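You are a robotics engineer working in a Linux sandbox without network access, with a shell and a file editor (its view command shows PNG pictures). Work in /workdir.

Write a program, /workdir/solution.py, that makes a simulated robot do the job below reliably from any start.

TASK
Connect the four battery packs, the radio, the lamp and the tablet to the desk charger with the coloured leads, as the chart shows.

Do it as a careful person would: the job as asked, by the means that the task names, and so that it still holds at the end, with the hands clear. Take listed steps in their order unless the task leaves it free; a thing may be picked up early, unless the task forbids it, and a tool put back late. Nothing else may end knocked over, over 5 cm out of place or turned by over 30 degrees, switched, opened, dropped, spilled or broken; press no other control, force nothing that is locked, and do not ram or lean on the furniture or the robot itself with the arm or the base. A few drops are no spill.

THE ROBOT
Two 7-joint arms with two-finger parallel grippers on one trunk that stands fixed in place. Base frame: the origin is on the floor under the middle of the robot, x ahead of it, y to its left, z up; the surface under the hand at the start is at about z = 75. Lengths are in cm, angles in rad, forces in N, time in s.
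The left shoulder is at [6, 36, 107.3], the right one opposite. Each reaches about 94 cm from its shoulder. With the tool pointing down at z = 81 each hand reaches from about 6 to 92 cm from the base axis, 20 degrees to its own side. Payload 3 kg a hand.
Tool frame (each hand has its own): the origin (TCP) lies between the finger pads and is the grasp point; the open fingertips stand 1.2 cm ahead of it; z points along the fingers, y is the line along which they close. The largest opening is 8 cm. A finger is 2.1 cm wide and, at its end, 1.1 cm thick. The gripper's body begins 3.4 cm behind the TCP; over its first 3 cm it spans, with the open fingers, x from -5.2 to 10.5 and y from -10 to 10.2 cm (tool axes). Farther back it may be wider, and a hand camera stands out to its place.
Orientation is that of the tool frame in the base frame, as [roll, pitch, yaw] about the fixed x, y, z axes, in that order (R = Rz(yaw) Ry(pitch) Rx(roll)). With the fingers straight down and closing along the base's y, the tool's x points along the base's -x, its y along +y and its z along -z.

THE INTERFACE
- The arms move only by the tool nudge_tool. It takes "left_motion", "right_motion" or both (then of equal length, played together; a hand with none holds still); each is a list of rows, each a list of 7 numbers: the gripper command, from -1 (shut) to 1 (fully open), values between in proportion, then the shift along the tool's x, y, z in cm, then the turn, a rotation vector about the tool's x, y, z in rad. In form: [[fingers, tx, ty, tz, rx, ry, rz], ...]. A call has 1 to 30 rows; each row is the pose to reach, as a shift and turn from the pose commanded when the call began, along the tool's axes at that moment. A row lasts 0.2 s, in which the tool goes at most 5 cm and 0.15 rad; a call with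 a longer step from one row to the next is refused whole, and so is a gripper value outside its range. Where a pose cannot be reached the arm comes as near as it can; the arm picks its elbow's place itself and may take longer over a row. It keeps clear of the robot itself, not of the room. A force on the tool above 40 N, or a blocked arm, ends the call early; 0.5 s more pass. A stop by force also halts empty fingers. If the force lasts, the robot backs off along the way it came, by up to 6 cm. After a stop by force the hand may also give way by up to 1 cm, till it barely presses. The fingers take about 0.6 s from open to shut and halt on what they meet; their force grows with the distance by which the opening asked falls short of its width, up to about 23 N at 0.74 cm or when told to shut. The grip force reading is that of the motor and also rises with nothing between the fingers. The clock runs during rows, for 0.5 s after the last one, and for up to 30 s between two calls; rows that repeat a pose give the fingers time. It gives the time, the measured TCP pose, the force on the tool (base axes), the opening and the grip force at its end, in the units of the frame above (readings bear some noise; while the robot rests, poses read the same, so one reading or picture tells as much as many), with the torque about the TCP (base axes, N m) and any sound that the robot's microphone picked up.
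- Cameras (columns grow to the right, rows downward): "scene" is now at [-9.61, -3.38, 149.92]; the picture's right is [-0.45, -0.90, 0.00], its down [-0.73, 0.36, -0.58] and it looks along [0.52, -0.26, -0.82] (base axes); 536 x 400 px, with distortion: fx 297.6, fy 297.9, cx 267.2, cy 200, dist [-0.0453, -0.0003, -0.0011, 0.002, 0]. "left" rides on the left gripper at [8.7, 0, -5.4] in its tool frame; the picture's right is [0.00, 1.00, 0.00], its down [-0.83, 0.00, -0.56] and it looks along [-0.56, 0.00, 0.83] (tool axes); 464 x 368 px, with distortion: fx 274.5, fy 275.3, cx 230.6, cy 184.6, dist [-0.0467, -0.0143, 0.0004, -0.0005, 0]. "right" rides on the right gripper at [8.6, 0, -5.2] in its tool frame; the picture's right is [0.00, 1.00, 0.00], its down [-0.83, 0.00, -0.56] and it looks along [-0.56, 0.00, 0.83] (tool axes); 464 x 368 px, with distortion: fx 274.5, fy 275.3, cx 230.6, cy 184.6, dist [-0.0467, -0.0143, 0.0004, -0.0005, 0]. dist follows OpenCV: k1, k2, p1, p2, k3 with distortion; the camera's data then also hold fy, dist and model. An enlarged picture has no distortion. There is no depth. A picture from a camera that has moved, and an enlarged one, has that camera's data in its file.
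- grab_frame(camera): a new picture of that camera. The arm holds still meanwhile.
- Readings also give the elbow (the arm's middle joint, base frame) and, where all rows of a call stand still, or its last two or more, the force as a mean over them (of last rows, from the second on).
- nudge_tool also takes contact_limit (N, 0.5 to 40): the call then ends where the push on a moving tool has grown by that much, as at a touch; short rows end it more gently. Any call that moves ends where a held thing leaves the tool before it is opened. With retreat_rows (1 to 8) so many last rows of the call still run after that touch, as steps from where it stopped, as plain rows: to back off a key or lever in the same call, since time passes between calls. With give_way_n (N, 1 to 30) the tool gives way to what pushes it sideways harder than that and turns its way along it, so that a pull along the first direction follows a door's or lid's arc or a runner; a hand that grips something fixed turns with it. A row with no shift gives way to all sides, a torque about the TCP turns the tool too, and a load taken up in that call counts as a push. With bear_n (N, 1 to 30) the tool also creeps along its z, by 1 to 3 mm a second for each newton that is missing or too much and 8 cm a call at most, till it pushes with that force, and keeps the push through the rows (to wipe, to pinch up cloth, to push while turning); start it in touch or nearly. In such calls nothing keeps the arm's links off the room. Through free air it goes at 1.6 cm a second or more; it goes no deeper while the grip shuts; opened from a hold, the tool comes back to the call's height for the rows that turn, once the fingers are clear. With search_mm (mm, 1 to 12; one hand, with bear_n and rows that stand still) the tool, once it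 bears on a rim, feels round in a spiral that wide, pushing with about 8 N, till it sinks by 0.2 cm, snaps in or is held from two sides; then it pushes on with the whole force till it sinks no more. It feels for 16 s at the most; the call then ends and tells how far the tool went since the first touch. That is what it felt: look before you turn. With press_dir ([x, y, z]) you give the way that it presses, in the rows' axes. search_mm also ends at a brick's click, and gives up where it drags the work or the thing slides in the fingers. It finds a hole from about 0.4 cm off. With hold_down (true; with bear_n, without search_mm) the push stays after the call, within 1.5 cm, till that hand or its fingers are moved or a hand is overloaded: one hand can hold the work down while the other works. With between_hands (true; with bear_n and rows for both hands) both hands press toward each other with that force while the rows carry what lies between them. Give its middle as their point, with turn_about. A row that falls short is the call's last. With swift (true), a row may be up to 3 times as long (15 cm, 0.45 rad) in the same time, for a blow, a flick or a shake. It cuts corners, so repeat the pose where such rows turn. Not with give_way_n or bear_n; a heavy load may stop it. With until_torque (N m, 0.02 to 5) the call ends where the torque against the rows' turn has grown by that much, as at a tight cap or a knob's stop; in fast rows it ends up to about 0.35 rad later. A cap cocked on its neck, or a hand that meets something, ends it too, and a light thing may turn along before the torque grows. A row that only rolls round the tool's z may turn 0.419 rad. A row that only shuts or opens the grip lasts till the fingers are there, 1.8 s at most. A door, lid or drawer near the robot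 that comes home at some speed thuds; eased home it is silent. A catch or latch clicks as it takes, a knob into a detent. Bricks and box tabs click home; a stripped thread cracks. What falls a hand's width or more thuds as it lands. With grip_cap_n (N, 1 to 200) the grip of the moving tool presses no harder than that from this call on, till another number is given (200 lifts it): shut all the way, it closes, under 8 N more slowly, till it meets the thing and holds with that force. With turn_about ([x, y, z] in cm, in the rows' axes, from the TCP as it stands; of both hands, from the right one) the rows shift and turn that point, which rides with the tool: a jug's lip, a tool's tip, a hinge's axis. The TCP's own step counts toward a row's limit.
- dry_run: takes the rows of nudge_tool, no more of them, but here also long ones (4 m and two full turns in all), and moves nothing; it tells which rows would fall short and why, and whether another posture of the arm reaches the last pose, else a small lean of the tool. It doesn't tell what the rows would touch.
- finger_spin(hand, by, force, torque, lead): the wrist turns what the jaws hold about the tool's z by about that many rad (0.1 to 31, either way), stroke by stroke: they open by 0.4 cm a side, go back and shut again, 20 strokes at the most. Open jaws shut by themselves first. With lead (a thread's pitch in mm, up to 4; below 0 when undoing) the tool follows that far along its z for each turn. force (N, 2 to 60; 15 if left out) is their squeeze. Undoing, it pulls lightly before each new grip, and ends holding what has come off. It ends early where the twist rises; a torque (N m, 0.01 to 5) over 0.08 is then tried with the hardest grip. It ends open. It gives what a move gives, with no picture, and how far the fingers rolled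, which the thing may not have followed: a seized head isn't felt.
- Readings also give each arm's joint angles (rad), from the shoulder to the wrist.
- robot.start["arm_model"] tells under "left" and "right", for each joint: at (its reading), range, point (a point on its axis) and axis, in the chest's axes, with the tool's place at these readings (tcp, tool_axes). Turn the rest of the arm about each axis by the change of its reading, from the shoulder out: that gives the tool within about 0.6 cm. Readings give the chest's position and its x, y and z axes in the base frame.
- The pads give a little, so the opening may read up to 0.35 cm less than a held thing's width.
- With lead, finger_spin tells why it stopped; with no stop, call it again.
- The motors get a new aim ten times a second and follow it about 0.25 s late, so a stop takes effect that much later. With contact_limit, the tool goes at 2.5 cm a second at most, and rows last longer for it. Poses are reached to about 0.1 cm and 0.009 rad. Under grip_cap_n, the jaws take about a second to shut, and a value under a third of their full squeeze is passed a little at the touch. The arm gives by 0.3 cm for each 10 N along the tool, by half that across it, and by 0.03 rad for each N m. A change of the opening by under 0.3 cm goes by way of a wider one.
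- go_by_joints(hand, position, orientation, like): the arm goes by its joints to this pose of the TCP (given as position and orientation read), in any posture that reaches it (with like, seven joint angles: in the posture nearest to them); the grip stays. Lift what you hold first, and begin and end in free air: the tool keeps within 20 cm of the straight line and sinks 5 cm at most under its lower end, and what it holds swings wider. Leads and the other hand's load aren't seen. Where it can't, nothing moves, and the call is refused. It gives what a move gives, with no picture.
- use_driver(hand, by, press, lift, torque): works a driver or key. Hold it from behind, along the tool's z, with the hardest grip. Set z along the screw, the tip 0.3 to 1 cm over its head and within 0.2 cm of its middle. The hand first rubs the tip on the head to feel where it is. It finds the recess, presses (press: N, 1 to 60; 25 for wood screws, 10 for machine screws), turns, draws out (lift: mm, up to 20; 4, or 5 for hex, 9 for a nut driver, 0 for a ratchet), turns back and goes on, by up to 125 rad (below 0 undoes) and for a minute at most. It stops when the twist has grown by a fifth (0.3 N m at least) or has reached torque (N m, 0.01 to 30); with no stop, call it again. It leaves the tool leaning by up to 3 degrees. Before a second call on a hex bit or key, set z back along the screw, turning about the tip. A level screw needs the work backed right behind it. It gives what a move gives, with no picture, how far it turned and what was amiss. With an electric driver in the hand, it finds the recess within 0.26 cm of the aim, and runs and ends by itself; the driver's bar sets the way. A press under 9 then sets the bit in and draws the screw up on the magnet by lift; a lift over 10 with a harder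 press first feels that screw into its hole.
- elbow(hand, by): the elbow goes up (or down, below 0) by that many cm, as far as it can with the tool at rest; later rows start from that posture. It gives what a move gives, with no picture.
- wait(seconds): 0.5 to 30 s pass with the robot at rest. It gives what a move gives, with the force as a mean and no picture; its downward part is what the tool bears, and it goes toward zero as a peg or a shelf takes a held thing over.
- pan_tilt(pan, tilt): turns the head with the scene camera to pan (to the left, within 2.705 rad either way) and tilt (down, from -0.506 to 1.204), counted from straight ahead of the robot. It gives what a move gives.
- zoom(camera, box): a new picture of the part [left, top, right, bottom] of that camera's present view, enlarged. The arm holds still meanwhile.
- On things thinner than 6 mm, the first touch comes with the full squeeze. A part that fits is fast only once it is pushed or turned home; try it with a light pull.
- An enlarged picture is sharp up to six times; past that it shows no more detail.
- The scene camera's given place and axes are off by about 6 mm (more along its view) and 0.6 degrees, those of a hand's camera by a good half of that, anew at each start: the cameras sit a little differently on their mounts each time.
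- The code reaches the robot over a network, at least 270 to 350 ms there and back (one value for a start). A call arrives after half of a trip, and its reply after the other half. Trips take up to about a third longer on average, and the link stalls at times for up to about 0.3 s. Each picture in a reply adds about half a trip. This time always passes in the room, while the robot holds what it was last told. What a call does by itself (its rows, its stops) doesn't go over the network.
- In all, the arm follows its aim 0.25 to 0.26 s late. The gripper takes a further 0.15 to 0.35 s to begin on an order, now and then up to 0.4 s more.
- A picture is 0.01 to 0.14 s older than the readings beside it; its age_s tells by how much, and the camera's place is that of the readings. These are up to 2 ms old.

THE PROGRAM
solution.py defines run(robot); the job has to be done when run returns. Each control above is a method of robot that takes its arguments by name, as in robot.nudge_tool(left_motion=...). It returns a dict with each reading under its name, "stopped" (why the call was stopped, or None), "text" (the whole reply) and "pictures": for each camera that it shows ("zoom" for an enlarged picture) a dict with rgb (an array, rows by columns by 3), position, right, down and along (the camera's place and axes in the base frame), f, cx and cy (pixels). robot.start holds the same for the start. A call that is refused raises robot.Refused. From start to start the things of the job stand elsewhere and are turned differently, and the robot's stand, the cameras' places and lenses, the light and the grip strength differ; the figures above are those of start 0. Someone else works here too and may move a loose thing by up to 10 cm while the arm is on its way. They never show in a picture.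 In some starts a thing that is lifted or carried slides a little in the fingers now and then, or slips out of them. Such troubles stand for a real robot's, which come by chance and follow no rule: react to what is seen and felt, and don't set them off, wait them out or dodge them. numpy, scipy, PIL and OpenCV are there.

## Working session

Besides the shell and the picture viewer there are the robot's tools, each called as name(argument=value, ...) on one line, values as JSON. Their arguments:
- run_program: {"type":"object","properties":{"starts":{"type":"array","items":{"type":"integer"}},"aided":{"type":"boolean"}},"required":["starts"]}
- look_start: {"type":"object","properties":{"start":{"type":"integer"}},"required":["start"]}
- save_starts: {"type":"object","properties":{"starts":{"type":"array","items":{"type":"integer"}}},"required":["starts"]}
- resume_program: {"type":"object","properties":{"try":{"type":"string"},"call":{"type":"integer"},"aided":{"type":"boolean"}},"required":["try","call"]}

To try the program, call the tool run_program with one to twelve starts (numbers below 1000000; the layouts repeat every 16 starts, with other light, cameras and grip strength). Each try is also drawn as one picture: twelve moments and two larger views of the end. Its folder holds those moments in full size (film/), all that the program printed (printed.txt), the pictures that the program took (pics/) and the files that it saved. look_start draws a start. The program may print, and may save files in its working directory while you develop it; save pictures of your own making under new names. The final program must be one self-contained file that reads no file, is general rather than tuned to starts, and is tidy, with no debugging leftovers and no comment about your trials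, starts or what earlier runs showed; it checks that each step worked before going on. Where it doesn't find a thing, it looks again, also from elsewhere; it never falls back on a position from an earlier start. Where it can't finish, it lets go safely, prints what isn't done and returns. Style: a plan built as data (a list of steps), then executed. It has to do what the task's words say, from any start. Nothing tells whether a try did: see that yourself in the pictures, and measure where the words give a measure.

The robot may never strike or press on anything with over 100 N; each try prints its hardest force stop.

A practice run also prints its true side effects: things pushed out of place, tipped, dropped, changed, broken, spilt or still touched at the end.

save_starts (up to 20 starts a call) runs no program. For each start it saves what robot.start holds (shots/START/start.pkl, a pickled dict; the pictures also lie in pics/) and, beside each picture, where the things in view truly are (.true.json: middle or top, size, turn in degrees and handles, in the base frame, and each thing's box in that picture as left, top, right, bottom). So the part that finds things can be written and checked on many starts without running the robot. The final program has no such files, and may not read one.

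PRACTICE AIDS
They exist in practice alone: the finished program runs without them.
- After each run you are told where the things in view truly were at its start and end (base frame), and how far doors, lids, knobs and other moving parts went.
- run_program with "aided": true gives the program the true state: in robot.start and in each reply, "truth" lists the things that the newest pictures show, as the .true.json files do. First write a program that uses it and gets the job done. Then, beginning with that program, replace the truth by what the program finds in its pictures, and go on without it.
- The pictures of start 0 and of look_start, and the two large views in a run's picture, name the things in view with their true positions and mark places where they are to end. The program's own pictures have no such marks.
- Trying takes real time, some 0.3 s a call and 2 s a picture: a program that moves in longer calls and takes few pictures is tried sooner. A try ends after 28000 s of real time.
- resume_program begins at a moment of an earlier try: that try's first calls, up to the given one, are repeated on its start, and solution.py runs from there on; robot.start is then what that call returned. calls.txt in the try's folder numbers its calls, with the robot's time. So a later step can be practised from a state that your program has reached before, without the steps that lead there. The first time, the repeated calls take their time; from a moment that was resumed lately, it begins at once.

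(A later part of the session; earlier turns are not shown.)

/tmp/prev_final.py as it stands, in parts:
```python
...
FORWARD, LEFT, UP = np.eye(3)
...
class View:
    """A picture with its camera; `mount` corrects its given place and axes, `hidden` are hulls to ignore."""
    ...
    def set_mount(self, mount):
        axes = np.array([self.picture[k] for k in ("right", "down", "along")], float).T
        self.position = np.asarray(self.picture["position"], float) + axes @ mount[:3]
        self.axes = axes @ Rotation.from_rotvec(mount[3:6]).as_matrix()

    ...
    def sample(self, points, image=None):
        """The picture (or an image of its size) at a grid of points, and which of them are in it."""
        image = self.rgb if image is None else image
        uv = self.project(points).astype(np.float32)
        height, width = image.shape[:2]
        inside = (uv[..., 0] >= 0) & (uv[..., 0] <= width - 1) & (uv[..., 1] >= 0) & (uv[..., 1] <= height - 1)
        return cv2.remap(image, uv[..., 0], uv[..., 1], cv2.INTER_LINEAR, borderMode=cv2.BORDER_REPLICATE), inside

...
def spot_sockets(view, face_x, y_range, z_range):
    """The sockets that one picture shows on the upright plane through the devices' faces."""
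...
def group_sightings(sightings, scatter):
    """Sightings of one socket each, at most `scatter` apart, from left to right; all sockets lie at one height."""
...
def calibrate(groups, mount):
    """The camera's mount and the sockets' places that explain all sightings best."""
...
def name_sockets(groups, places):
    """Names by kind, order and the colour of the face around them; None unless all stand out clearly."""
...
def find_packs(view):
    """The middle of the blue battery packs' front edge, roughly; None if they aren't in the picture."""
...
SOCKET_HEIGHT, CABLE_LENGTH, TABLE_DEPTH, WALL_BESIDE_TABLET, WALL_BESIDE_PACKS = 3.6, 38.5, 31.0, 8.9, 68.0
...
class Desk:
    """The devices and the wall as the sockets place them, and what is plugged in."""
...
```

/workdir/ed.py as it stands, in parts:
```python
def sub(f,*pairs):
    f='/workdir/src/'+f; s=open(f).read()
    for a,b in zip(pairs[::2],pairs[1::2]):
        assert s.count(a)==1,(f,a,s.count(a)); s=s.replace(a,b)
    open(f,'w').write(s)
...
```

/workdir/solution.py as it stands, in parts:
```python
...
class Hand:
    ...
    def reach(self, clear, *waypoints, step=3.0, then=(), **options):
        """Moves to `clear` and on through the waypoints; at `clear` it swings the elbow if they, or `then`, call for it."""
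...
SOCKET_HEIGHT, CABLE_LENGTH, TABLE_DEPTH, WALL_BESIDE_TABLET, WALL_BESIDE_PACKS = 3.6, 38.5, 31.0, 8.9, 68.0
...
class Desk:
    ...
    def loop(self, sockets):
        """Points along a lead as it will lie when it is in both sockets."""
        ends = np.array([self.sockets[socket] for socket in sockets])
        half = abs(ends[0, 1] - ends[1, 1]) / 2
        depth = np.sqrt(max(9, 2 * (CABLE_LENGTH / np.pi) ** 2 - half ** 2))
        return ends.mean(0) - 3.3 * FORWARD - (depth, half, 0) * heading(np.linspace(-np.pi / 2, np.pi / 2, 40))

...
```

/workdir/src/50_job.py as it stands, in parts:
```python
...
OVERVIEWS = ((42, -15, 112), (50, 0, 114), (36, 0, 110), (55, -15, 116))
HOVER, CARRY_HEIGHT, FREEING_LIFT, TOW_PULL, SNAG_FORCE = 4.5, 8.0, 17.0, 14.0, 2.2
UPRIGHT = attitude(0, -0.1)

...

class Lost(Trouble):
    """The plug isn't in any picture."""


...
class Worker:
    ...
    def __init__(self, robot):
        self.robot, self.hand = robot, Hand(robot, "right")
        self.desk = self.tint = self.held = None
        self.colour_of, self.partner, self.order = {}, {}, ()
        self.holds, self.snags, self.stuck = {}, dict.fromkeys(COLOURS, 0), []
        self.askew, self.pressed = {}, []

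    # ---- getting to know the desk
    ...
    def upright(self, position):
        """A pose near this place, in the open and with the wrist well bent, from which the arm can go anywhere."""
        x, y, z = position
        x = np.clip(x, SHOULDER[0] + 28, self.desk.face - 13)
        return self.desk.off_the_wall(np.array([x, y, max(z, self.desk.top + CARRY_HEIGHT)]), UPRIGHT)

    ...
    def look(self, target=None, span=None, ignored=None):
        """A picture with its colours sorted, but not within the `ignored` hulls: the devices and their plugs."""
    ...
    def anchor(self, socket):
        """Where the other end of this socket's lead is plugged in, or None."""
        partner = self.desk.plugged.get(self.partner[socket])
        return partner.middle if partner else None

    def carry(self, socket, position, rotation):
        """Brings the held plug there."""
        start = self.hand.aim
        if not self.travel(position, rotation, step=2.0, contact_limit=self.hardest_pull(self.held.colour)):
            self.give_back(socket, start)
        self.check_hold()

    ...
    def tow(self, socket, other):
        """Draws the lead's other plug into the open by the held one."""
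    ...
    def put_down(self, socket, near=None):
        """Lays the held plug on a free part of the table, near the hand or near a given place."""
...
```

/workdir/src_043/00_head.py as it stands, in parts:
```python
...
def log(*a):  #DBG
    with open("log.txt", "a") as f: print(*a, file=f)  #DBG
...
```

View /workdir/m.png

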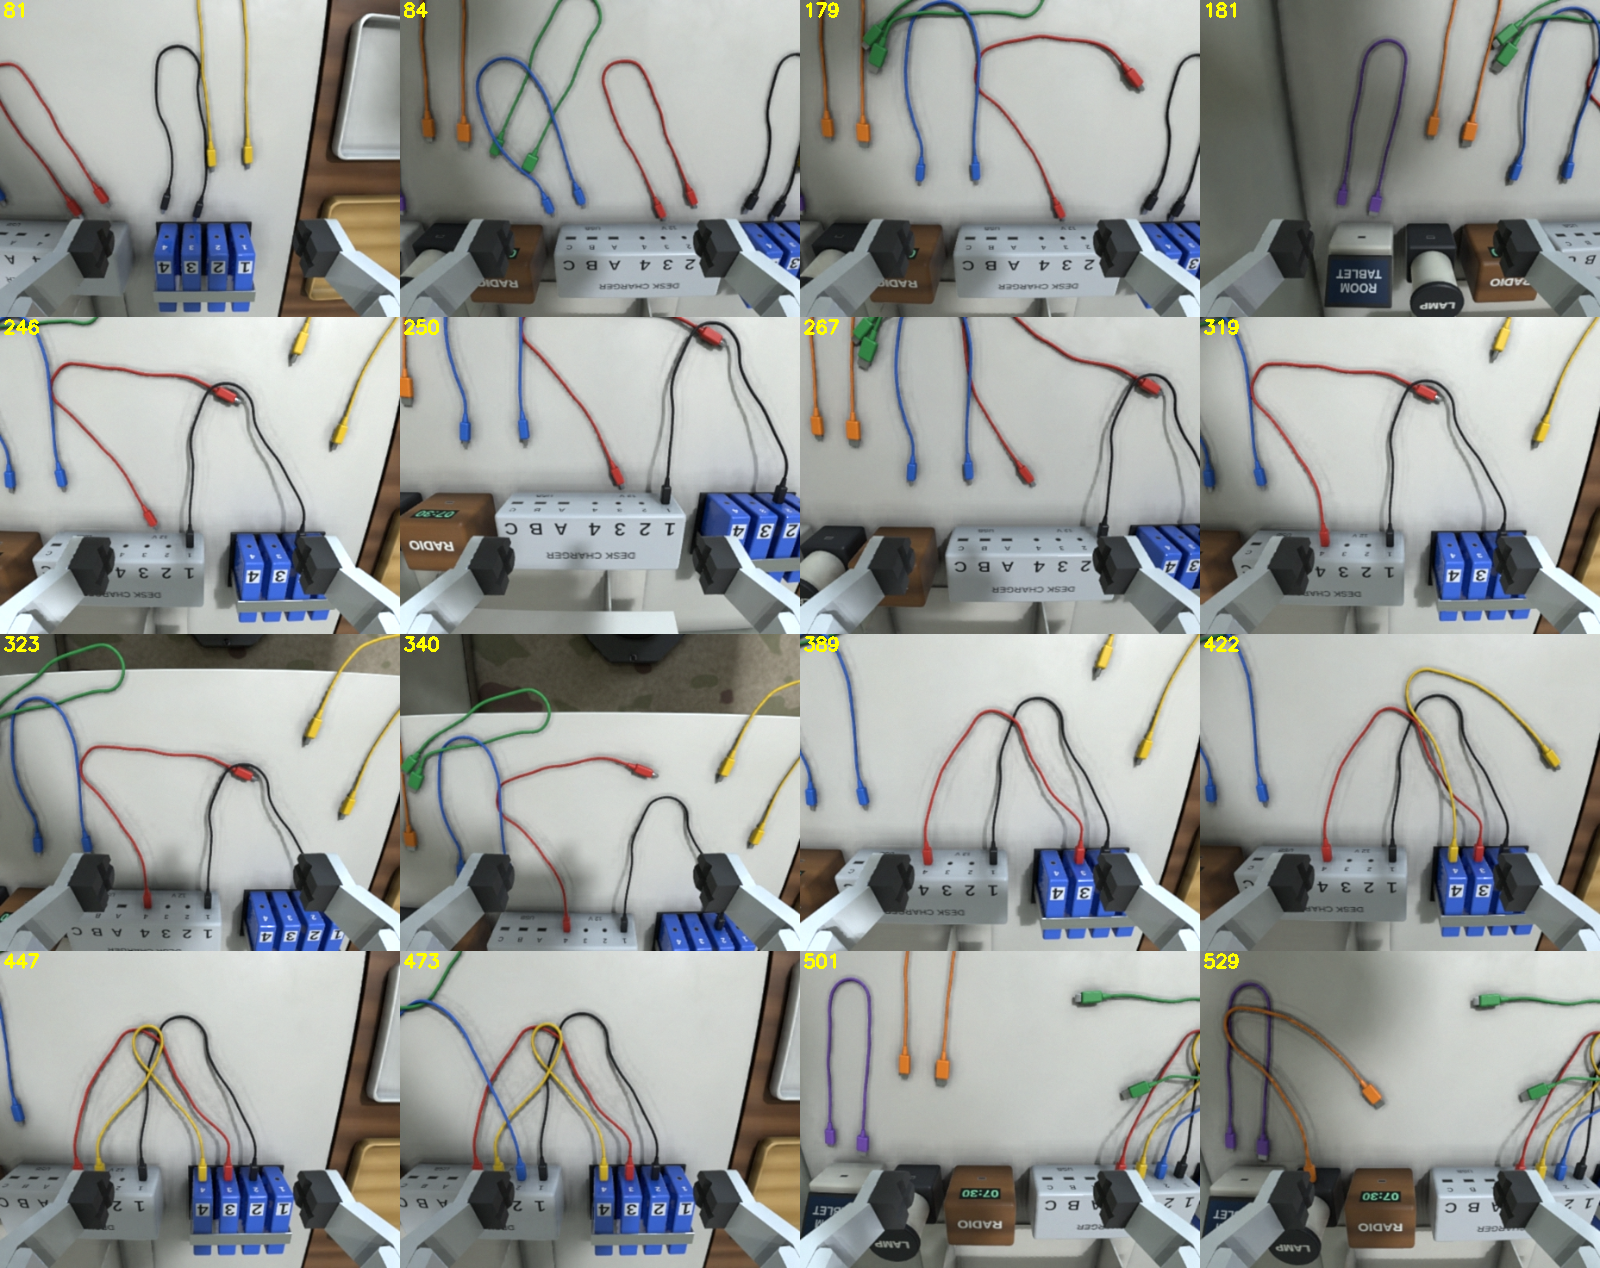

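View /workdir/m1.png

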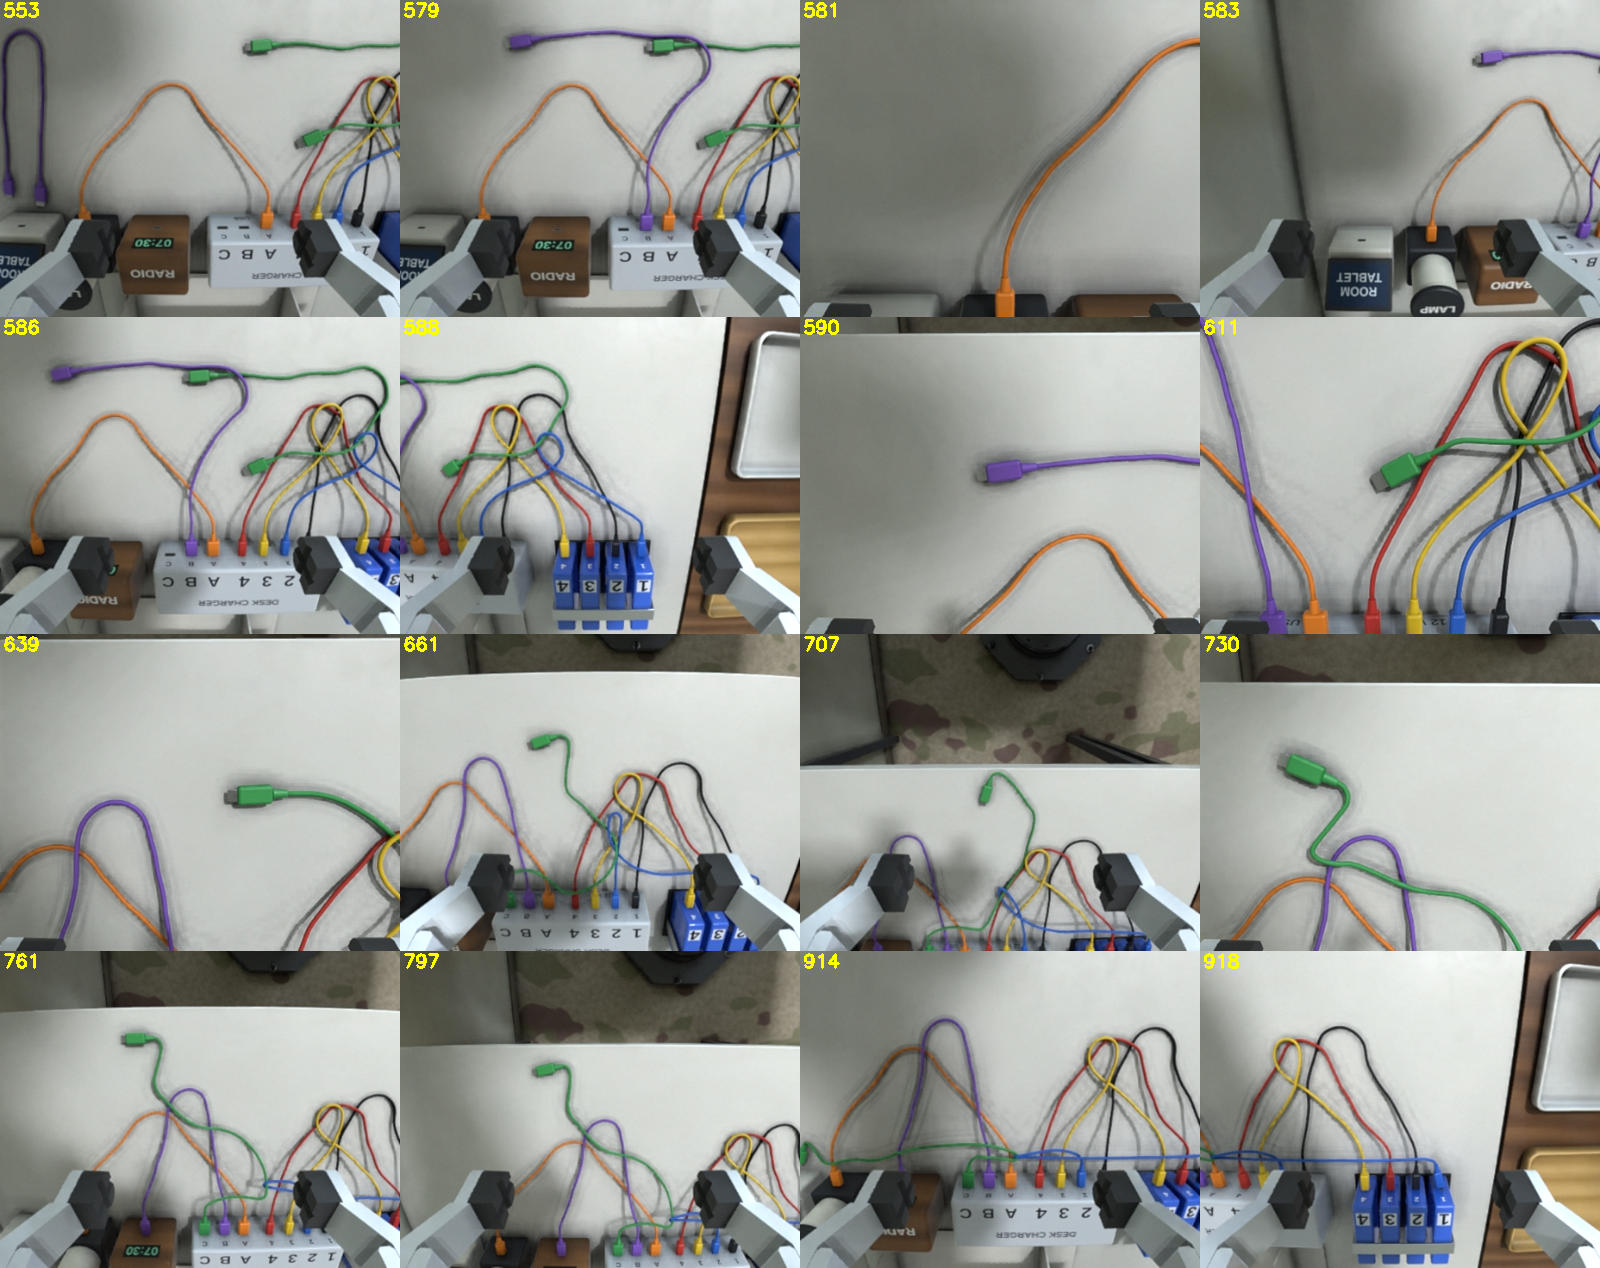

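```bash
cd /workdir && grep -n "CAUGHT" src/*.py; for f in runs/03[2-9]_start*/log.txt runs/04[0-2]_start*/log.txt; do n=$(grep -c CAUGHT $f); [ $n -gt 1 ] && echo "$f $n $(tail -1 $(dirname $f)/printed.txt)"; done; ls -d runs/03[2-9]_start*/log.txt runs/04[0-2]_start*/log.txt | wc -l; for f in runs/03[2-9]_start* runs/04[0-2]_start*; do t=$(tail -1 $f/printed.txt); [ "$t" != "All leads are connected." ] && echo "$f $t"; done; cat caught.sh; cat mkres.py
```

```text
src/50_job.py:435:        log("CAUGHT")  #DBG
runs/032_start204/log.txt 4 All leads are connected.
runs/032_start220/log.txt 2 All leads are connected.
runs/032_start225/log.txt 2 All leads are connected.
runs/034_start257/log.txt 3 All leads are connected.
runs/037_start287/log.txt 4 port C: its cable is out of the hand's reach
runs/042_start357/log.txt 2 All leads are connected.
86
runs/033_start237 pack 2: its plug wasn't found
runs/034_start249 Not plugged in, or not fully: radio
runs/035_start2 ['port B'] {}
runs/035_start5 <run_path>.Awkward: the arm can't get there clear of the wall and of itself
runs/036_start2 ['port B', 'radio'] {}
runs/036_start3 ['port B'] {'port B': purple flat [ 61.31 -14.97  78.66] ypr [ 0.06  0.   -0.  ] m0.86}
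runs/036_start6 ['port B'] {}
runs/037_start287 port C: its cable is out of the hand's reach
runs/038_start319 port 1: its cable is out of the hand's reach
runs/039_start0 ['port A', 'port B', 'radio', 'lamp'] {}
runs/039_start13 ['port 4', 'pack 3', 'port 1', 'pack 2'] {}
runs/039_start2 ['lamp', 'port A'] {}
runs/039_start3 ['port 4', 'pack 3', 'pack 4', 'port 3'] {'port 3': yellow round [61.42 -5.23 78.67] ypr [ 0.04  0.   -0.  ] m0.76}
runs/041_start5 KeyError: 'port A'
for d in runs/$1_start*; do awk -v d=${d##*_start} '/^STEP/{st=$2" "$3" "$4} /^ +[0-9]+s /{p2=p1;p1=$0} /^CAUGHT|TROUBLE the lead or/{ if (p1!=lastp && !($0 ~ /TROUBLE/ && st ~ /deliver/)) print d, NR, st, "|", substr(p1,1,260); lastp=p1}' $d/log.txt; done | sed 's/ \+/ /g; s/stopped in row/row/; s/(right hand): the force on the tool changed by as much as was asked.*/FORCE/'
# mkres.py run_start 'loose sockets comma separated' -> xp_res.py : continue a try with its survey data inlined
import sys,pickle,re,numpy as np
d=sys.argv[1]; loose=sys.argv[2].split(',')
mount,sock=pickle.load(open(f'runs/{d}/desk.pkl','rb')); tint=pickle.load(open(f'runs/{d}/tint.pkl','rb'))
open('xp_res.py','w').write(f'''
def _survey(self):
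    self.hand.mount = np.array({mount.tolist()}); self.tint = np.array({tint.tolist()})
    sockets = {{k: np.array(v) for k, v in {({k:v.tolist() for k,v in sock.items()})}.items()}}
    self.desk = Desk(sockets); self.hand.arm.wall = self.desk.wall; keep("desk", (self.hand.mount, sockets)); keep("tint", self.tint)
    for colour,(port,device) in {{'red': ('port 4', 'pack 3'), 'orange': ('port A', 'lamp'), 'yellow': ('port 3', 'pack 4'), 'green': ('port C', 'tablet'), 'blue': ('port 2', 'pack 1'), 'purple': ('port B', 'radio'), 'black': ('port 1', 'pack 2')}}.items():
        self.colour_of.update({{port: colour, device: colour}}); self.partner.update({{port: device, device: port}}); self.desk.expect_loop(colour,(port,device))
    for s in sockets:
        if s not in {loose}: self.desk.plugged[s] = Plug(self.colour_of[s], PLUG_FOR[s], sockets[s], np.eye(3))
Worker.survey = _survey
Worker.make_room = lambda self: None
''')
```

```bash
cd /workdir && sed -n 500,790p runs/043_start418/calls.txt | awk '{printf "%s:%s:%s ", $1,$2,substr($4,1,4)}'; ls runs/043_start418/pics | grep json | sed -n 100,104p; cat runs/043_start418/pics/661_right.json | head -c 600; cat build.py; ls exp | head -30; cat xp_res.py | head -60
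```

```text
500:1229.4:zoom 501:1234.3:nudg 502:1234.7:zoom 503:1237.5:nudg 504:1240.1:nudg 505:1242.5:nudg 506:1245.5:nudg 507:1247.4:nudg 508:1250.2:nudg 509:1256.5:nudg 510:1274.8:nudg 511:1277.8:nudg 512:1288.8:nudg 513:1289.1:zoom 514:1291.5:nudg 515:1294.1:nudg 516:1295.5:nudg 517:1299.9:nudg 518:1302.0:nudg 519:1303.9:nudg 520:1305.2:nudg 521:1308.5:nudg 522:1311.4:nudg 523:1311.8:grab 524:1316.0:nudg 525:1316.3:zoom 526:1319.0:nudg 527:1319.4:grab 528:1323.8:nudg 529:1324.2:grab 530:1328.7:nudg 531:1329.0:grab 532:1334.5:nudg 533:1334.9:zoom 534:1340.9:nudg 535:1341.3:zoom 536:1343.9:nudg 537:1346.4:nudg 538:1348.5:nudg 539:1351.6:nudg 540:1353.4:nudg 541:1355.1:nudg 542:1361.5:nudg 543:1367.2:nudg 544:1367.6:zoom 545:1370.4:nudg 546:1372.9:nudg 547:1374.5:nudg 548:1378.5:nudg 549:1380.7:nudg 550:1382.7:nudg 551:1384.0:nudg 552:1387.5:nudg 553:1391.1:nudg 554:1391.5:zoom 555:1397.7:nudg 556:1398.1:zoom 557:1401.0:nudg 558:1403.9:nudg 559:1406.0:nudg 560:1407.7:nudg 561:1410.5:nudg 562:1412.4:nudg 563:1414.1:nudg 564:1419.8:nudg 565:1421.6:nudg 566:1423.0:nudg 567:1424.3:go_b 568:1432.6:nudg 569:1436.9:nudg 570:1443.4:nudg 571:1443.8:zoom 572:1446.8:nudg 573:1449.3:nudg 574:1450.8:nudg 575:1454.9:nudg 576:1457.2:nudg 577:1459.1:nudg 578:1460.4:nudg 579:1464.3:nudg 580:1466.9:nudg 581:1467.2:zoom 582:1469.9:nudg 583:1471.4:go_b 584:1472.8:go_b 585:1477.6:nudg 586:1477.9:zoom 587:1480.6:nudg 588:1483.3:nudg 589:1485.7:nudg 590:1488.8:nudg 591:1490.7:nudg 592:1492.4:nudg 593:1499.1:nudg 594:1512.0:nudg 595:1526.6:nudg 596:1529.1:nudg 597:1531.4:nudg 598:1533.3:nudg 599:1535.2:nudg 600:1540.9:nudg 601:1543.8:nudg 602:1544.2:grab 603:1548.0:nudg 604:1549.3:go_b 605:1550.9:go_b 606:1553.6:nudg 607:1555.7:nudg 608:1558.2:nudg 609:1560.5:nudg 610:1563.4:nudg 611:1565.3:nudg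 612:1571.3:nudg 613:1573.1:nudg 614:1575.4:nudg 615:1577.3:nudg 616:1579.2:nudg 617:1584.7:nudg 618:1587.2:nudg 619:1587.6:zoom 620:1590.5:nudg 621:1591.7:go_b 622:1594.8:nudg 623:1595.2:zoom 624:1597.7:nudg 625:1600.4:nudg 626:1602.5:nudg 627:1605.6:nudg 628:1607.5:nudg 629:1609.2:nudg 630:1614.0:nudg 631:1628.4:nudg 632:1629.9:nudg 633:1631.3:go_b 634:1647.0:nudg 635:1649.5:nudg 636:1651.8:nudg 637:1653.7:nudg 638:1655.6:nudg 639:1659.3:nudg 640:1660.7:nudg 641:1662.3:go_b 642:1663.7:go_b 643:1665.2:go_b 644:1666.8:go_b 645:1669.5:nudg 646:1669.9:grab 647:1673.5:nudg 648:1675.2:go_b 649:1676.7:go_b 650:1678.1:go_b 651:1679.8:go_b 652:1681.3:go_b 653:1682.7:go_b 654:1684.2:go_b 655:1685.6:go_b 656:1688.3:nudg 657:1690.3:nudg 658:1693.0:nudg 659:1694.9:nudg 660:1697.6:nudg 661:1699.5:nudg 662:1709.0:nudg 663:1710.7:nudg 664:1713.0:nudg 665:1714.9:nudg 666:1716.8:nudg 667:1721.7:nudg 668:1724.2:nudg 669:1724.6:zoom 670:1727.3:nudg 671:1727.7:zoom 672:1730.6:nudg 673:1732.1:go_b 674:1733.4:go_b 675:1738.8:nudg 676:1739.2:zoom 677:1741.8:nudg 678:1744.5:nudg 679:1746.5:nudg 680:1749.4:nudg 681:1751.3:nudg 682:1753.0:nudg 683:1760.4:nudg 684:1761.8:nudg 685:1763.1:go_b 686:1764.6:go_b 687:1766.0:go_b 688:1774.9:nudg 689:1776.3:nudg 690:1777.7:go_b 691:1779.1:go_b 692:1789.6:nudg 693:1792.1:nudg 694:1794.4:nudg 695:1796.3:nudg 696:1798.2:nudg 697:1804.3:nudg 698:1807.2:nudg 699:1807.6:grab 700:1814.7:nudg 701:1816.7:nudg 702:1819.4:nudg 703:1821.7:nudg 704:1824.4:nudg 705:1826.3:nudg 706:1828.6:nudg 707:1830.5:nudg 708:1832.3:nudg 709:1837.7:nudg 710:1840.2:nudg 711:1840.5:zoom 712:1846.8:nudg 713:1847.2:zoom 714:1849.9:nudg 715:1852.4:nudg 716:1854.9:nudg 717:1858.0:nudg 718:1859.9:nudg 719:1861.6:nudg 720:1868.1:nudg 721:1869.5:nudg 722:1870.8:go_b 723:1872.2:go_b 724:1881.6:nudg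 725:1883.0:nudg 726:1884.5:go_b 727:1895.4:nudg 728:1897.8:nudg 729:1900.1:nudg 730:1902.0:nudg 731:1903.9:nudg 732:1909.6:nudg 733:1912.5:nudg 734:1913.0:grab 735:1916.3:nudg 736:1917.7:go_b 737:1920.3:nudg 738:1922.5:nudg 739:1925.0:nudg 740:1927.3:nudg 741:1930.1:nudg 742:1932.0:nudg 743:1939.1:nudg 744:1940.8:nudg 745:1943.1:nudg 746:1945.0:nudg 747:1946.9:nudg 748:1951.6:nudg 749:1953.9:nudg 750:1954.3:zoom 751:1958.6:nudg 752:1959.0:zoom 753:1961.6:nudg 754:1964.2:nudg 755:1966.6:nudg 756:1969.6:nudg 757:1971.5:nudg 758:1973.1:nudg 759:1977.6:nudg 760:1991.1:nudg 761:1991.5:zoom 762:1993.0:nudg 763:1994.3:go_b 764:1996.6:nudg 765:1999.2:nudg 766:2000.7:nudg 767:2004.5:nudg 768:2012.9:nudg 769:2015.1:nudg 770:2017.0:nudg 771:2018.3:nudg 772:2021.3:nudg 773:2027.5:nudg 774:2027.9:zoom 775:2031.8:nudg 776:2032.2:zoom 777:2035.8:nudg 778:2036.2:zoom 779:2040.2:nudg 780:2040.5:zoom 781:2043.8:nudg 782:2044.2:zoom 783:2051.7:nudg 784:2053.4:nudg 785:2055.9:nudg 786:2058.3:nudg 787:2060.2:nudg 788:2061.5:go_b 789:2064.6:nudg 790:2066.3:nudg 707_right.json
730_zoom.json
732_zoom.json
738_zoom.json
761_right.json
{"position": [43.4, -14.38, 105.19], "right": [0.006, 1.0, -0.0019], "down": [0.9411, -0.005, 0.3379], "along": [0.3379, -0.0038, -0.9411], "f": 274.5, "cx": 230.6, "cy": 184.6, "fy": 275.3, "dist": [-0.0467, -0.0143, 0.0004, -0.0005, 0], "model": "radial", "age_s": 0.04}import sys,glob,re
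"""build.py [final] [extra files]: concatenate src/*.py into solution.py"""
final='final' in sys.argv
files=sorted(glob.glob('src/*.py'))+[a for a in sys.argv[1:] if a.endswith('.py')]
txt='\n\n\n'.join(open(f).read().strip('\n') for f in files)+'\n'
if final:
    txt='\n'.join(l for l in txt.split('\n') if not l.rstrip().endswith('#DBG'))
    txt=re.sub(r'\n{4,}','\n\n\n',txt)
open('solution.py','w').write(txt); compile(txt,'solution.py','exec'); print(txt.count('\n'),'lines')
e1.py
e2.py
key.py

def _survey(self):
    self.hand.mount = np.array([0.1357591311408375, -0.43540054019718516, -0.31741679001674755, -0.0012199912366035787, 0.0006773732671049567, -0.0031869953674419278]); self.tint = np.array([140.880859375, 141.66162109375, 138.1884765625])
    sockets = {k: np.array(v) for k, v in {'pack 1': [56.42834341614646, 3.7390729062095884, 78.55063061643447], 'pack 2': [56.4235046053748, 0.3350171385904424, 78.55618408645968], 'pack 3': [56.421799790099, -3.0588124648234127, 78.55474561540724], 'pack 4': [56.42251178718318, -6.458232929551892, 78.55810173295743], 'port 1': [56.447414204685636, -14.486974263580267, 78.52323632672925], 'port 2': [56.4444412191535, -17.39211594076981, 78.52781862904281], 'port 3': [56.44705973179936, -20.293946109872415, 78.52628319800733], 'port 4': [56.443238804439844, -23.196804347105285, 78.53126882973034], 'port A': [56.43769178099119, -27.10014988436819, 78.54588831881685], 'port B': [56.431980201364844, -30.001361170476947, 78.5543005680895], 'port C': [56.422825772808096, -32.906099859172805, 78.5620102049782], 'radio': [56.439873388471774, -41.700938852384006, 78.56697993240779], 'lamp': [56.42588456112034, -51.284514191075026, 78.56451707645422], 'tablet': [56.430348235819565, -60.6766771842006, 78.56457657321486]}.items()}
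    self.desk = Desk(sockets); self.hand.arm.wall = self.desk.wall; keep("desk", (self.hand.mount, sockets)); keep("tint", self.tint)
    for colour,(port,device) in {'red': ('port 4', 'pack 3'), 'orange': ('port A', 'lamp'), 'yellow': ('port 3', 'pack 4'), 'green': ('port C', 'tablet'), 'blue': ('port 2', 'pack 1'), 'purple': ('port B', 'radio'), 'black': ('port 1', 'pack 2')}.items():
        self.colour_of.update({port: colour, device: colour}); self.partner.update({port: device, device: port}); self.desk.expect_loop(colour,(port,device))
    for s in sockets:
        if s not in ['lamp', 'port A', 'tablet', 'port C']: self.desk.plugged[s] = Plug(self.colour_of[s], PLUG_FOR[s], sockets[s], np.eye(3))
Worker.survey = _survey
Worker.make_room = lambda self: None
```

```bash
cd /workdir && cat dev.py | head -60; for r in 032_start204 034_start257 032_start220 032_start225 042_start357 037_start287; do echo "== $r"; grep -nE "^STEP|CAUGHT" runs/$r/log.txt | grep -B1 CAUGHT | grep -v "^--" | cut -c1-80 | tr '\n' ';'; echo; done; grep -n -A14 "def pull_through" src/50_job.py; cat xp8.py | head -40
```

```text
import glob,pickle,re,sys,json,time
for f in sorted(glob.glob('/workdir/src/*.py')): exec(compile(open(f).read(),f,'exec'))
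np.set_printoptions(precision=3,suppress=True,linewidth=200)
def L(s,n,run='009'): return list(pickle.load(open(f'runs/{run}_start{s}/{n}.pkl','rb'))['pictures'].values())[0]
def rough(s): return [float(x) for x in re.search(r'ROUGH (\S+) (\S+)',open(f'runs/009_start{s}/printed.txt').read()).groups()]
S9=(0,2,5,7,8,10,13,14)
def draw(v,plugs,k=2,gain=1.5):
    im=cv2.resize(np.clip(v.rgb*gain,0,255).astype(np.uint8)[...,::-1],None,fx=k,fy=k,interpolation=cv2.INTER_CUBIC)
    for p in plugs:
        h=cv2.convexHull(((v.project(p.corners())+.5)*k-.5).round().astype(np.int32)); cv2.polylines(im,[h],True,(255,255,255),1)
        u=(v.project(p.point(1.5))*k).astype(int); cv2.putText(im,f'{p.kind[0]}{p.match:.2f}',(int(u[0])-20,int(u[1])+8),0,.45,(0,255,255),1)
    return im
def picfile(d,n): return [f for f in sorted(glob.glob(f'runs/{d}/pics/*.png'),key=lambda f:int(f.split('/')[-1].split('_')[0])) if '/000_' not in f][n]
def V(d,n):
    p,m,h=pickle.load(open(f'runs/{d}/pics.pkl','rb'))[n]
    return View(dict(p,rgb=cv2.imread(picfile(d,n))[...,::-1]),m,h)
def state(s):
    d=f'runs/0{19 if s<8 else 20}_start{s}'
    w=Worker.__new__(Worker); w.desk=Desk(pickle.load(open(d+'/desk.pkl','rb'))[1]); st,leads=pickle.load(open(d+'/state.pkl','rb'))
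    w.desk.leads={c:np.pad(l,((0,0),(0,max(0,w.desk.table.shape[1]-l.shape[1]))))[:,:w.desk.table.shape[1]] for c,l in leads.items()}; w.lying={}; w.colour_of={}; w.partner={}; w.misses=0; w.held=None
    for k,(c,kind,f,a,m) in st.items(): w.lying[k]=Plug(c,kind,f,a); w.lying[k].match=m
    for colour,(port,device) in {'red': ('port 4', 'pack 3'), 'orange': ('port A', 'lamp'), 'yellow': ('port 3', 'pack 4'), 'green': ('port C', 'tablet'), 'blue': ('port 2', 'pack 1'), 'purple': ('port B', 'radio'), 'black': ('port 1', 'pack 2')}.items():
        w.colour_of.update({port: colour, device: colour}); w.partner.update({port: device, device: port}); w.desk.expect_loop(colour,(port,device))
    return w
BGR={'red':(0,0,220),'orange':(0,130,255),'yellow':(0,210,230),'green':(0,160,0),'blue':(220,80,0),'purple':(200,0,150),'black':(0,0,0)}
def mapimg(w,k=0.5):
    d=w.desk; im=np.full((*d.table.shape[:2],3),235.,np.float32)
    for c in COLOURS[::-1]: a=d.leads[c][...,None]; im=im*(1-a)+a*np.array(BGR[c])
    im=np.pad(im,((0,12),(0,0),(0,0)),constant_values=180).astype(np.uint8)
    for s,p in d.sockets.items(): cv2.circle(im,(int((p[1]-d.table[0,0,1])*10),im.shape[0]-7),6,BGR[w.colour_of[s]],-1)
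    return cv2.resize(im[::-1,::-1],None,fx=k,fy=k,interpolation=cv2.INTER_AREA)
== 032_start204
1110:STEP deliver tablet green misses 0;1132:CAUGHT;1135:CAUGHT;1142:STEP deliver tablet green misses 0;1166:CAUGHT;1169:CAUGHT;
== 034_start257
914:STEP deliver pack 3 red misses 2;938:CAUGHT;1211:STEP slide_back port 1 black misses 0;1235:CAUGHT;1246:STEP slide_back port 1 black misses 1;1266:CAUGHT;
== 032_start220
999:STEP deliver tablet green misses 0;1022:CAUGHT;1026:CAUGHT;
== 032_start225
1232:STEP deliver tablet green misses 0;1258:CAUGHT;1261:CAUGHT;
== 042_start357
566:STEP slide_back port 1 black misses 0;588:CAUGHT;1243:STEP deliver port C green misses 0;1270:CAUGHT;
== 037_start287
767:STEP deliver pack 3 red misses 1;788:CAUGHT;1671:STEP deliver tablet green misses 0;1691:CAUGHT;1725:STEP deliver tablet green misses 1;1748:CAUGHT;1783:STEP deliver tablet green misses 2;1822:CAUGHT;
622:    def pull_through(self, socket):
623-        """Tows the plug for this socket into the open by the lead's other plug, which is pulled out for that if it is in."""
624-        plug, partner = self.desk.lying[socket], self.partner[socket]
625-        log("PULL THROUGH", socket)  #DBG
626-        self.snags[self.colour_of[socket]] += 2
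627-        try:
628-            if partner in self.desk.plugged:
629-                self.unplug(partner)
630-            else:
631-                self.pick(partner, None, 0, even_if_entangled=True)
632-            self.carry(partner, *self.upright(self.hand.aim[0]))
633-            self.tow(partner, plug)
634-        finally:
635-            if self.held:
636-                self.put_down(partner)
def run(robot):
    w = Worker(robot); w.make_room(); w.survey(); w.find_plugs()
    w.order = order_leads(w)
    for s in ("port A", "lamp", "port 1"):
        w.plug_in(s)
    w.stuck = ["port 1" if "pack 2" in w.desk.plugged else "pack 2"]
    log("=========== set up")
    try: w.unplug("port A"); w.carry("port A", *w.upright(w.hand.aim[0])); w.seat("port A")
    except Trouble as t: log("TROUBLE", t)
    w.inspect(); print(list(w.desk.plugged), w.askew); w.withdraw()
```

```bash
cd /workdir && cat > mkres2.py <<'E'
# mkres2.py run_start : desk.pkl and tint.pkl from the pictures of a final-build try
from dev import *
d=sys.argv[1]
files=[f for f in sorted(glob.glob(f'runs/{d}/pics/*.png'),key=lambda f:int(f.split('/')[-1].split('_')[0])) if '/000_' not in f]
def P(f): return dict(json.load(open(f[:-3]+'json')),rgb=cv2.imread(f)[...,::-1])
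mount=np.zeros(6)
packs=find_packs(View(P(files[0]),mount,[])); face,middle,height=packs+SOCKET_HEIGHT*UP
k=next(i for i,f in enumerate(files) if i and 'right' in f)
views=[View(P(f),mount,[]) for f in files[1:k-1]]
for band, scatter in ((2.0, 1.5), (1.0, 0.4), (1.0, 0.25)):
    sightings=[s for view in views for s in spot_sockets(view, face, (middle - 66, middle + 10), (height - band, height + band))]
    groups=group_sightings(sightings, scatter); mount,places=calibrate(groups,mount); face,_,height=np.median(places,0)
    for v in views: v.set_mount(mount)
sock=name_sockets(groups,places); desk=Desk(sock)
shade,seen=View(P(files[k]),mount,[]).sample(desk.table[::5,::5]); tint=np.median(shade[seen],0)
pickle.dump((mount,sock),open(f'runs/{d}/desk.pkl','wb')); pickle.dump(tint,open(f'runs/{d}/tint.pkl','wb')); print(mount,sock,tint)
E
python mkres2.py 043_start418; cat src/01*.py 2>/dev/null | head -5; ls src; sed -n 1,60p src/00_head.py | grep DBG | cut -c1-220
```

```text
[-0.224  0.727  0.117 -0.004  0.003  0.   ] {'pack 1': array([71.507,  8.722, 78.646]), 'pack 2': array([71.507,  5.32 , 78.648]), 'pack 3': array([71.508,  1.926, 78.643]), 'pack 4': array([71.509, -1.477, 78.643]), 'port 1': array([71.522, -9.469, 78.642]), 'port 2': array([ 71.516, -12.379,  78.651]), 'port 3': array([ 71.527, -15.274,  78.633]), 'port 4': array([ 71.526, -18.183,  78.627]), 'port A': array([ 71.515, -22.085,  78.645]), 'port B': array([ 71.517, -24.985,  78.636]), 'port C': array([ 71.52 , -27.88 ,  78.627]), 'radio': array([ 71.512, -36.681,  78.644]), 'lamp': array([ 71.55 , -46.292,  78.622]), 'tablet': array([ 71.527, -55.678,  78.648])} [122.195 124.5   122.312]
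00_head.py
02_const.py
04_poses.py
05_arm.py
06_hand.py
10_view.py
15_colours.py
20_sockets.py
25_survey.py
30_plugs.py
40_desk.py
45_grasp.py
50_job.py
60_plan.py
import pickle, time, traceback, sys  #DBG
np.set_printoptions(precision=2, suppress=True, linewidth=200)  #DBG
PICS = []; LIMIT = 3200  #DBG
def log(*a):  #DBG
    with open("log.txt", "a") as f: print(*a, file=f)  #DBG
def keep(name, thing):  #DBG
    with open(name + ".pkl", "wb") as f: pickle.dump(thing, f)  #DBG
def log_picture(v):  #DBG
    PICS.append(({k: x for k, x in v.picture.items() if k != "rgb"}, v.mount, v.hidden)); keep("pics", PICS)  #DBG
    log("    PIC", len(PICS) - 1, traceback.extract_stack()[-3].name)  #DBG
def log_move(h, options):  #DBG
    r = h.reply; s = h.side; h.calls = getattr(h, "calls", 0) + 1  #DBG
    who = [f.name for f in traceback.extract_stack()[:-2] if f.name not in ("move", "shift", "play", "follow", "travel", "<genexpr>", "grip")][-1]  #DBG
    if r["time_s"] > LIMIT: log("ABORT"); raise SystemExit  #DBG
    extra = [l[:200] for l in r["text"].split("\n") if not l.startswith(("left_", "right_", "chest", "head ", "head_", "time_s", "stopped in", "stops so")) and "allow a turn" not in l]  #DBG
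    e = Rotation.from_matrix(h.rotation @ np.diag([-1., 1, -1])).as_euler("ZXY") * [1, -1, -1]  #DBG
    log(f"    {r['time_s']:.0f}s {who}", h.position, e, "err", h.position - h.aim[0], "F", h.force.round(1).tolist(), "w", h.width, r[s + "_grasp_force"], "q", np.round(r[s + "_joint angles"], 1).tolist(), (r["stopped"] 
```

```bash
cd /workdir && sed -n 425,470p src/50_job.py; sed -n 575,645p src/50_job.py; sed -n 60,135p src/60_plan.py
```

```text
    def carry(self, socket, position, rotation):
        """Brings the held plug there."""
        start = self.hand.aim
        if not self.travel(position, rotation, step=2.0, contact_limit=self.hardest_pull(self.held.colour)):
            self.give_back(socket, start)
        self.check_hold()

    def give_back(self, socket, start):
        """After a snag, takes the held plug back the way it came, and sets it down if it came from the table."""
        hand = self.hand
        log("CAUGHT")  #DBG
        self.snags[self.held.colour] += 1
        above = np.r_[start[0][:2], max(start[0][2], hand.aim[0][2])], start[1]
        with contextlib.suppress(Awkward):
            hand.reach(hand.aim, above, start, step=1.5, contact_limit=2 * SNAG_FORCE)
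        if start[0][2] < self.desk.top + CARRY_HEIGHT - 2:
            self.lower(socket)
        raise Snagged("the lead or the hand caught on something")

    def check_hold(self):
        if self.hand.width < self.held.width - 0.4:
            raise Trouble("the plug slipped out")
        if self.hand.width > self.held.width + self.held.spin / 2 + 0.1:
            raise Trouble("something is caught beside the plug")

    def tow(self, socket, other):
        """Draws the lead's other plug into the open by the held one."""
        desk, start = self.desk, other.middle
        side = 1 if start[1] < (desk.wall + desk.edge) / 2 else -1
        back = min(start[0] - max(desk.face - 31, SHOULDER[0] + 28), CABLE_LENGTH)
        across = np.sqrt((CABLE_LENGTH + 3 + TOW_PULL) ** 2 - back ** 2)
        goal = np.array([start[0] - back, np.clip(start[1] + side * across, desk.wall + 13, desk.edge), desk.top + CARRY_HEIGHT])
        self.carry(socket, goal, attitude(0, 0.1))
        toward = (goal - start) * (1, 1, 0)
        distance = np.linalg.norm(toward)
        return other.at(other.front + toward / distance * max(0, distance - CABLE_LENGTH - 3), other.axes)

    def examine(self, socket, least_patch):
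        """Sees how the plug sits in the fingers, with the table behind it."""
        hand, desk = self.hand, self.desk
        place = np.array([desk.face - 13, desk.sockets[socket][1], desk.top + CARRY_HEIGHT])
        self.carry(socket, *desk.off_the_wall(place, UPRIGHT))
        self.held.spin *= hand.width > self.held.width + 0.1
        expected = self.held.carried_by(hand.position, hand.rotation)
        seen = fit_plug(expected, [self.look(expected.middle, 6, []).doubt_around(expected)], HELD)
        log("    held", expected, "->", seen, "by", expected.axes.T @ (seen.front - expected.front))  #DBG

    def with_plug(self, socket, goal, action, tries):
        """Takes the plug for this socket and acts with it; after a trouble it tries again in another way."""
        misses = 0
        for attempt in range(tries):
            log("STEP", action.__name__, socket, self.colour_of[socket], "misses", misses)  #DBG
            try:
                self.pick(socket, goal, misses, even_if_entangled=attempt % 3 == 2)
                return action(socket)
            except Trouble as trouble:
                log("TROUBLE", trouble)  #DBG
                last = trouble
            if isinstance(last, Lost) and (attempt > 2 or self.anchor(socket) is None):
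                break
            misses = 0 if self.held else misses + 1
            if self.held:
                self.put_down(socket)
                continue
            try:
                if isinstance(last, Lost):
                    self.haul_in(socket)
                elif isinstance(last, (Blocked, Snagged)) or misses % 2 == 0 and not isinstance(last, Askew):
                    self.drag_out(socket, misses)
            except Trouble as trouble:
                log("TROUBLE in drag", trouble)  #DBG
                last = trouble
        raise last

    def deliver(self, socket):
        """Seats the held plug, after towing the lead's other end out if the hand couldn't get at that."""
        desk, partner = self.desk, self.partner[socket]
        other = desk.lying.get(partner)
        if other and not plan_grasp(desk, left_lying(other, desk.sockets[socket]), partner):
            if other.middle[1] < desk.wall + 20 or not plan_drag(desk, other, desk.sockets[socket]):
                with contextlib.suppress(Awkward):
                    desk.lying[partner] = self.tow(socket, other)
        self.seat(socket)

    # ---- the steps

    def plug_in(self, socket):
        """Brings the right plug to this socket and pushes it home, unless it is there already."""
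        if socket not in self.desk.plugged:
            self.stuck.append(socket)
            self.with_plug(socket, socket, self.deliver, tries=6)
            self.stuck = [other for other in self.stuck if other != socket]

    def pull_through(self, socket):
        """Tows the plug for this socket into the open by the lead's other plug, which is pulled out for that if it is in."""
        plug, partner = self.desk.lying[socket], self.partner[socket]
        log("PULL THROUGH", socket)  #DBG
        self.snags[self.colour_of[socket]] += 2
        try:
            if partner in self.desk.plugged:
                self.unplug(partner)
            else:
                self.pick(partner, None, 0, even_if_entangled=True)
            self.carry(partner, *self.upright(self.hand.aim[0]))
            self.tow(partner, plug)
        finally:
            if self.held:
                self.put_down(partner)

    def park(self, socket):
        """Takes the plug for this socket out of the way of the leads that come before its own."""
        self.with_plug(socket, None, self.slide_back, tries=3)

    def make_way(self, socket):
        """Parks the plugs that have come to lie where the loop of this socket's lead will be."""
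        desk, colour = self.desk, self.colour_of[socket]
        lead = self.sockets_for(colour)
    return min(itertools.permutations(colours), key=cost)


def plan_freeing(worker):
    """A step for each lead with a plug that was seen, but couldn't be got to its socket."""
    stuck, worker.stuck = {worker.colour_of[socket]: socket for socket in worker.stuck if socket in worker.desk.lying}, []
    return [Step(Worker.pull_through, socket) for socket in stuck.values()]


def plan_parking(worker):
    """A step for each plug that would get under the loop of an earlier lead; the farthest back go first."""
    worker.order = order_leads(worker)
    sockets = [socket for colour in worker.order for socket in worker.loose(colour)
               if worker.in_the_way(socket, worker.leads_before(colour)) > 0]
    sockets.sort(key=lambda socket: worker.desk.lying[socket].middle[0])
    log("PARK", [(s, worker.colour_of[s], round(float(worker.in_the_way(s, worker.leads_before(worker.colour_of[s]))), 1)) for s in sockets])  #DBG
    return [Step(Worker.park, socket) for socket in sockets]


def plan_leads(worker):
    """Lead by lead, for each open socket: clear the place for the loop, then plug in; the first end gets a second chance."""
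    worker.order, plan = order_leads(worker), []
    for colour in worker.order:
        ends = order_ends(worker, colour)
        plan += [Step(action, socket) for socket in ends for action in (Worker.make_way, Worker.plug_in)]
        plan += [Step(Worker.plug_in, socket) for socket in ends[:-1]]
    log("PLAN", [s.socket for s in plan if s.action is Worker.make_way])  #DBG
    return plan


def plan_pressing(worker):
    """A step for each plug that sits askew in its socket, unless it was pressed twice already."""
    return [Step(Worker.press_home, socket) for socket in worker.askew if worker.pressed.count(socket) < 2]


def execute(worker, plan):
    """Does the steps in their order; breaks off if a plug is heard to come out of its socket."""
    for step in plan:
        if worker.hand.heard_pop:
            return
        try:
            step.action(worker, step.socket)
        except Trouble as trouble:
            print(f"{step.socket}: {trouble}")
            log("GAVE UP", step, trouble)  #DBG


def run(robot):
    worker = Worker(robot)
    try:
        worker.make_room()
        worker.survey()
        for _ in range(ROUNDS):
            if worker.open_leads():
                execute(worker, plan_freeing(worker))
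                for planner in (plan_parking, plan_leads):
                    worker.find_plugs()
                    execute(worker, planner(worker))
            elif plan_pressing(worker):
                execute(worker, plan_pressing(worker))
            else:
                break
            worker.inspect()
    except (Trouble, robot.Refused) as trouble:
        print("Stopped:", trouble)
        log(traceback.format_exc())  #DBG
    with contextlib.suppress(Trouble):
        worker.withdraw()
    plugged = worker.desk.plugged if worker.desk else {}
    missing = [socket for socket in PLUG_FOR
               if socket not in plugged or misfit(worker.askew.get(socket, plugged[socket]), plugged[socket]) > 2]
    print("Not plugged in, or not fully: " + ", ".join(missing) if missing else "All leads are connected.")
    log("END", missing)  #DBG
```

```bash
cd /workdir && python - <<'E'
from ed import sub
sub('50_job.py','''class Lost(Trouble):
''','''class Hooked(Trouble):
    """The lead seems to run through another one's loop."""


class Lost(Trouble):
''',
'''HOVER, CARRY_HEIGHT, FREEING_LIFT, TOW_PULL, SNAG_FORCE = 4.5, 8.0, 17.0, 14.0, 2.2
''','''HOVER, CARRY_HEIGHT, FREEING_LIFT, HOISTING_LIFT, TOW_PULL, SNAG_FORCE = 4.5, 8.0, 17.0, 48.0, 14.0, 2.2
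''',
'''        self.askew, self.pressed = {}, []
''','''        self.askew, self.pressed, self.hoisted = {}, [], set()
''',
'''    def examine(self, socket, least_patch):
''','''    def hoist(self, socket):
        """Lifts the held plug till its whole lead hangs free of the others, and lays the lead out in the open."""
        hand, desk = self.hand, self.desk
        own, other = (desk.sockets[its][1] for its in (socket, self.partner[socket]))
        middle = np.clip((own + other) / 2, desk.wall + 32, desk.edge - 20)
        start, end = (self.upright((desk.face - 22, middle + aside * np.sign(own - other), 0))[0] for aside in (-11, 11))
        self.carry(socket, *self.upright(hand.aim[0]))
        self.carry(socket, start + HOISTING_LIFT * UP, UPRIGHT)
        self.look()  #DBG
        self.robot.grab_frame(camera="scene")  #DBG
        hand.reach(hand.aim, start + (CABLE_LENGTH - 4) * UP, end + 8 * UP, end, step=1.0)

    def examine(self, socket, least_patch):
''',
'''        misses = 0
        for attempt in range(tries):
''','''        misses = snags = 0
        for attempt in range(tries):
''',
'''            misses = 0 if self.held else misses + 1
            if self.held:
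                self.put_down(socket)
                continue
''','''            misses, snags = 0 if self.held else misses + 1, snags + isinstance(last, Snagged)
            if self.held:
                self.put_down(socket)
            if snags > 1 and self.anchor(socket) is not None and self.colour_of[socket] not in self.hoisted:
                raise Hooked("its lead keeps catching")
            if not misses:
                continue
''',
'''        """Tows the plug for this socket into the open by the lead's other plug, which is pulled out for that if it is in."""
        plug, partner = self.desk.lying[socket], self.partner[socket]
        log("PULL THROUGH", socket)  #DBG
        self.snags[self.colour_of[socket]] += 2
''','''        """Frees the plug for this socket by hoisting the lead's other plug, which is pulled out for that if it is in."""
        colour, partner = self.colour_of[socket], self.partner[socket]
        log("PULL THROUGH", socket)  #DBG
        self.hoisted.add(colour)
        self.snags[colour] += 2
''',
'''            self.carry(partner, *self.upright(self.hand.aim[0]))
            self.tow(partner, plug)
''','''            self.hoist(partner)
''')
sub('60_plan.py','''breaks off if a plug is heard to come out of its socket."""''','''breaks off if a plug is heard to come out of its socket, or a lead is hooked."""''',
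'''            log("GAVE UP", step, trouble)  #DBG
''','''            log("GAVE UP", step, trouble)  #DBG
            if isinstance(trouble, Hooked):
                return
''')
E
cp solution.py final_043.py; python mkres.py 043_start418 'port C,tablet' && python build.py xp_res.py; tail -12 solution.py | cut -c1-150; sed -n 548,556p runs/043_start418/calls.txt
```

```text
2167 lines


def _survey(self):
    self.hand.mount = np.array([-0.22440042050027945, 0.726966213756255, 0.11740329753575922, -0.003866004295918847, 0.0027068911051690296, 0.00028824
    sockets = {k: np.array(v) for k, v in {'pack 1': [71.50728315142051, 8.722242873526717, 78.64637032012392], 'pack 2': [71.50744011050072, 5.320019
    self.desk = Desk(sockets); self.hand.arm.wall = self.desk.wall; keep("desk", (self.hand.mount, sockets)); keep("tint", self.tint)
    for colour,(port,device) in {'red': ('port 4', 'pack 3'), 'orange': ('port A', 'lamp'), 'yellow': ('port 3', 'pack 4'), 'green': ('port C', 'table
        self.colour_of.update({port: colour, device: colour}); self.partner.update({port: device, device: port}); self.desk.expect_loop(colour,(port,d
    for s in sockets:
        if s not in ['port C', 'tablet']: self.desk.plugged[s] = Plug(self.colour_of[s], PLUG_FOR[s], sockets[s], np.eye(3))
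Worker.survey = _survey
Worker.make_room = lambda self: None
548 1378.5 s nudge_tool
549 1380.7 s nudge_tool
550 1382.7 s nudge_tool
551 1384.0 s nudge_tool
552 1387.5 s nudge_tool
553 1391.1 s nudge_tool
554 1391.5 s zoom
555 1397.7 s nudge_tool
556 1398.1 s zoom
```

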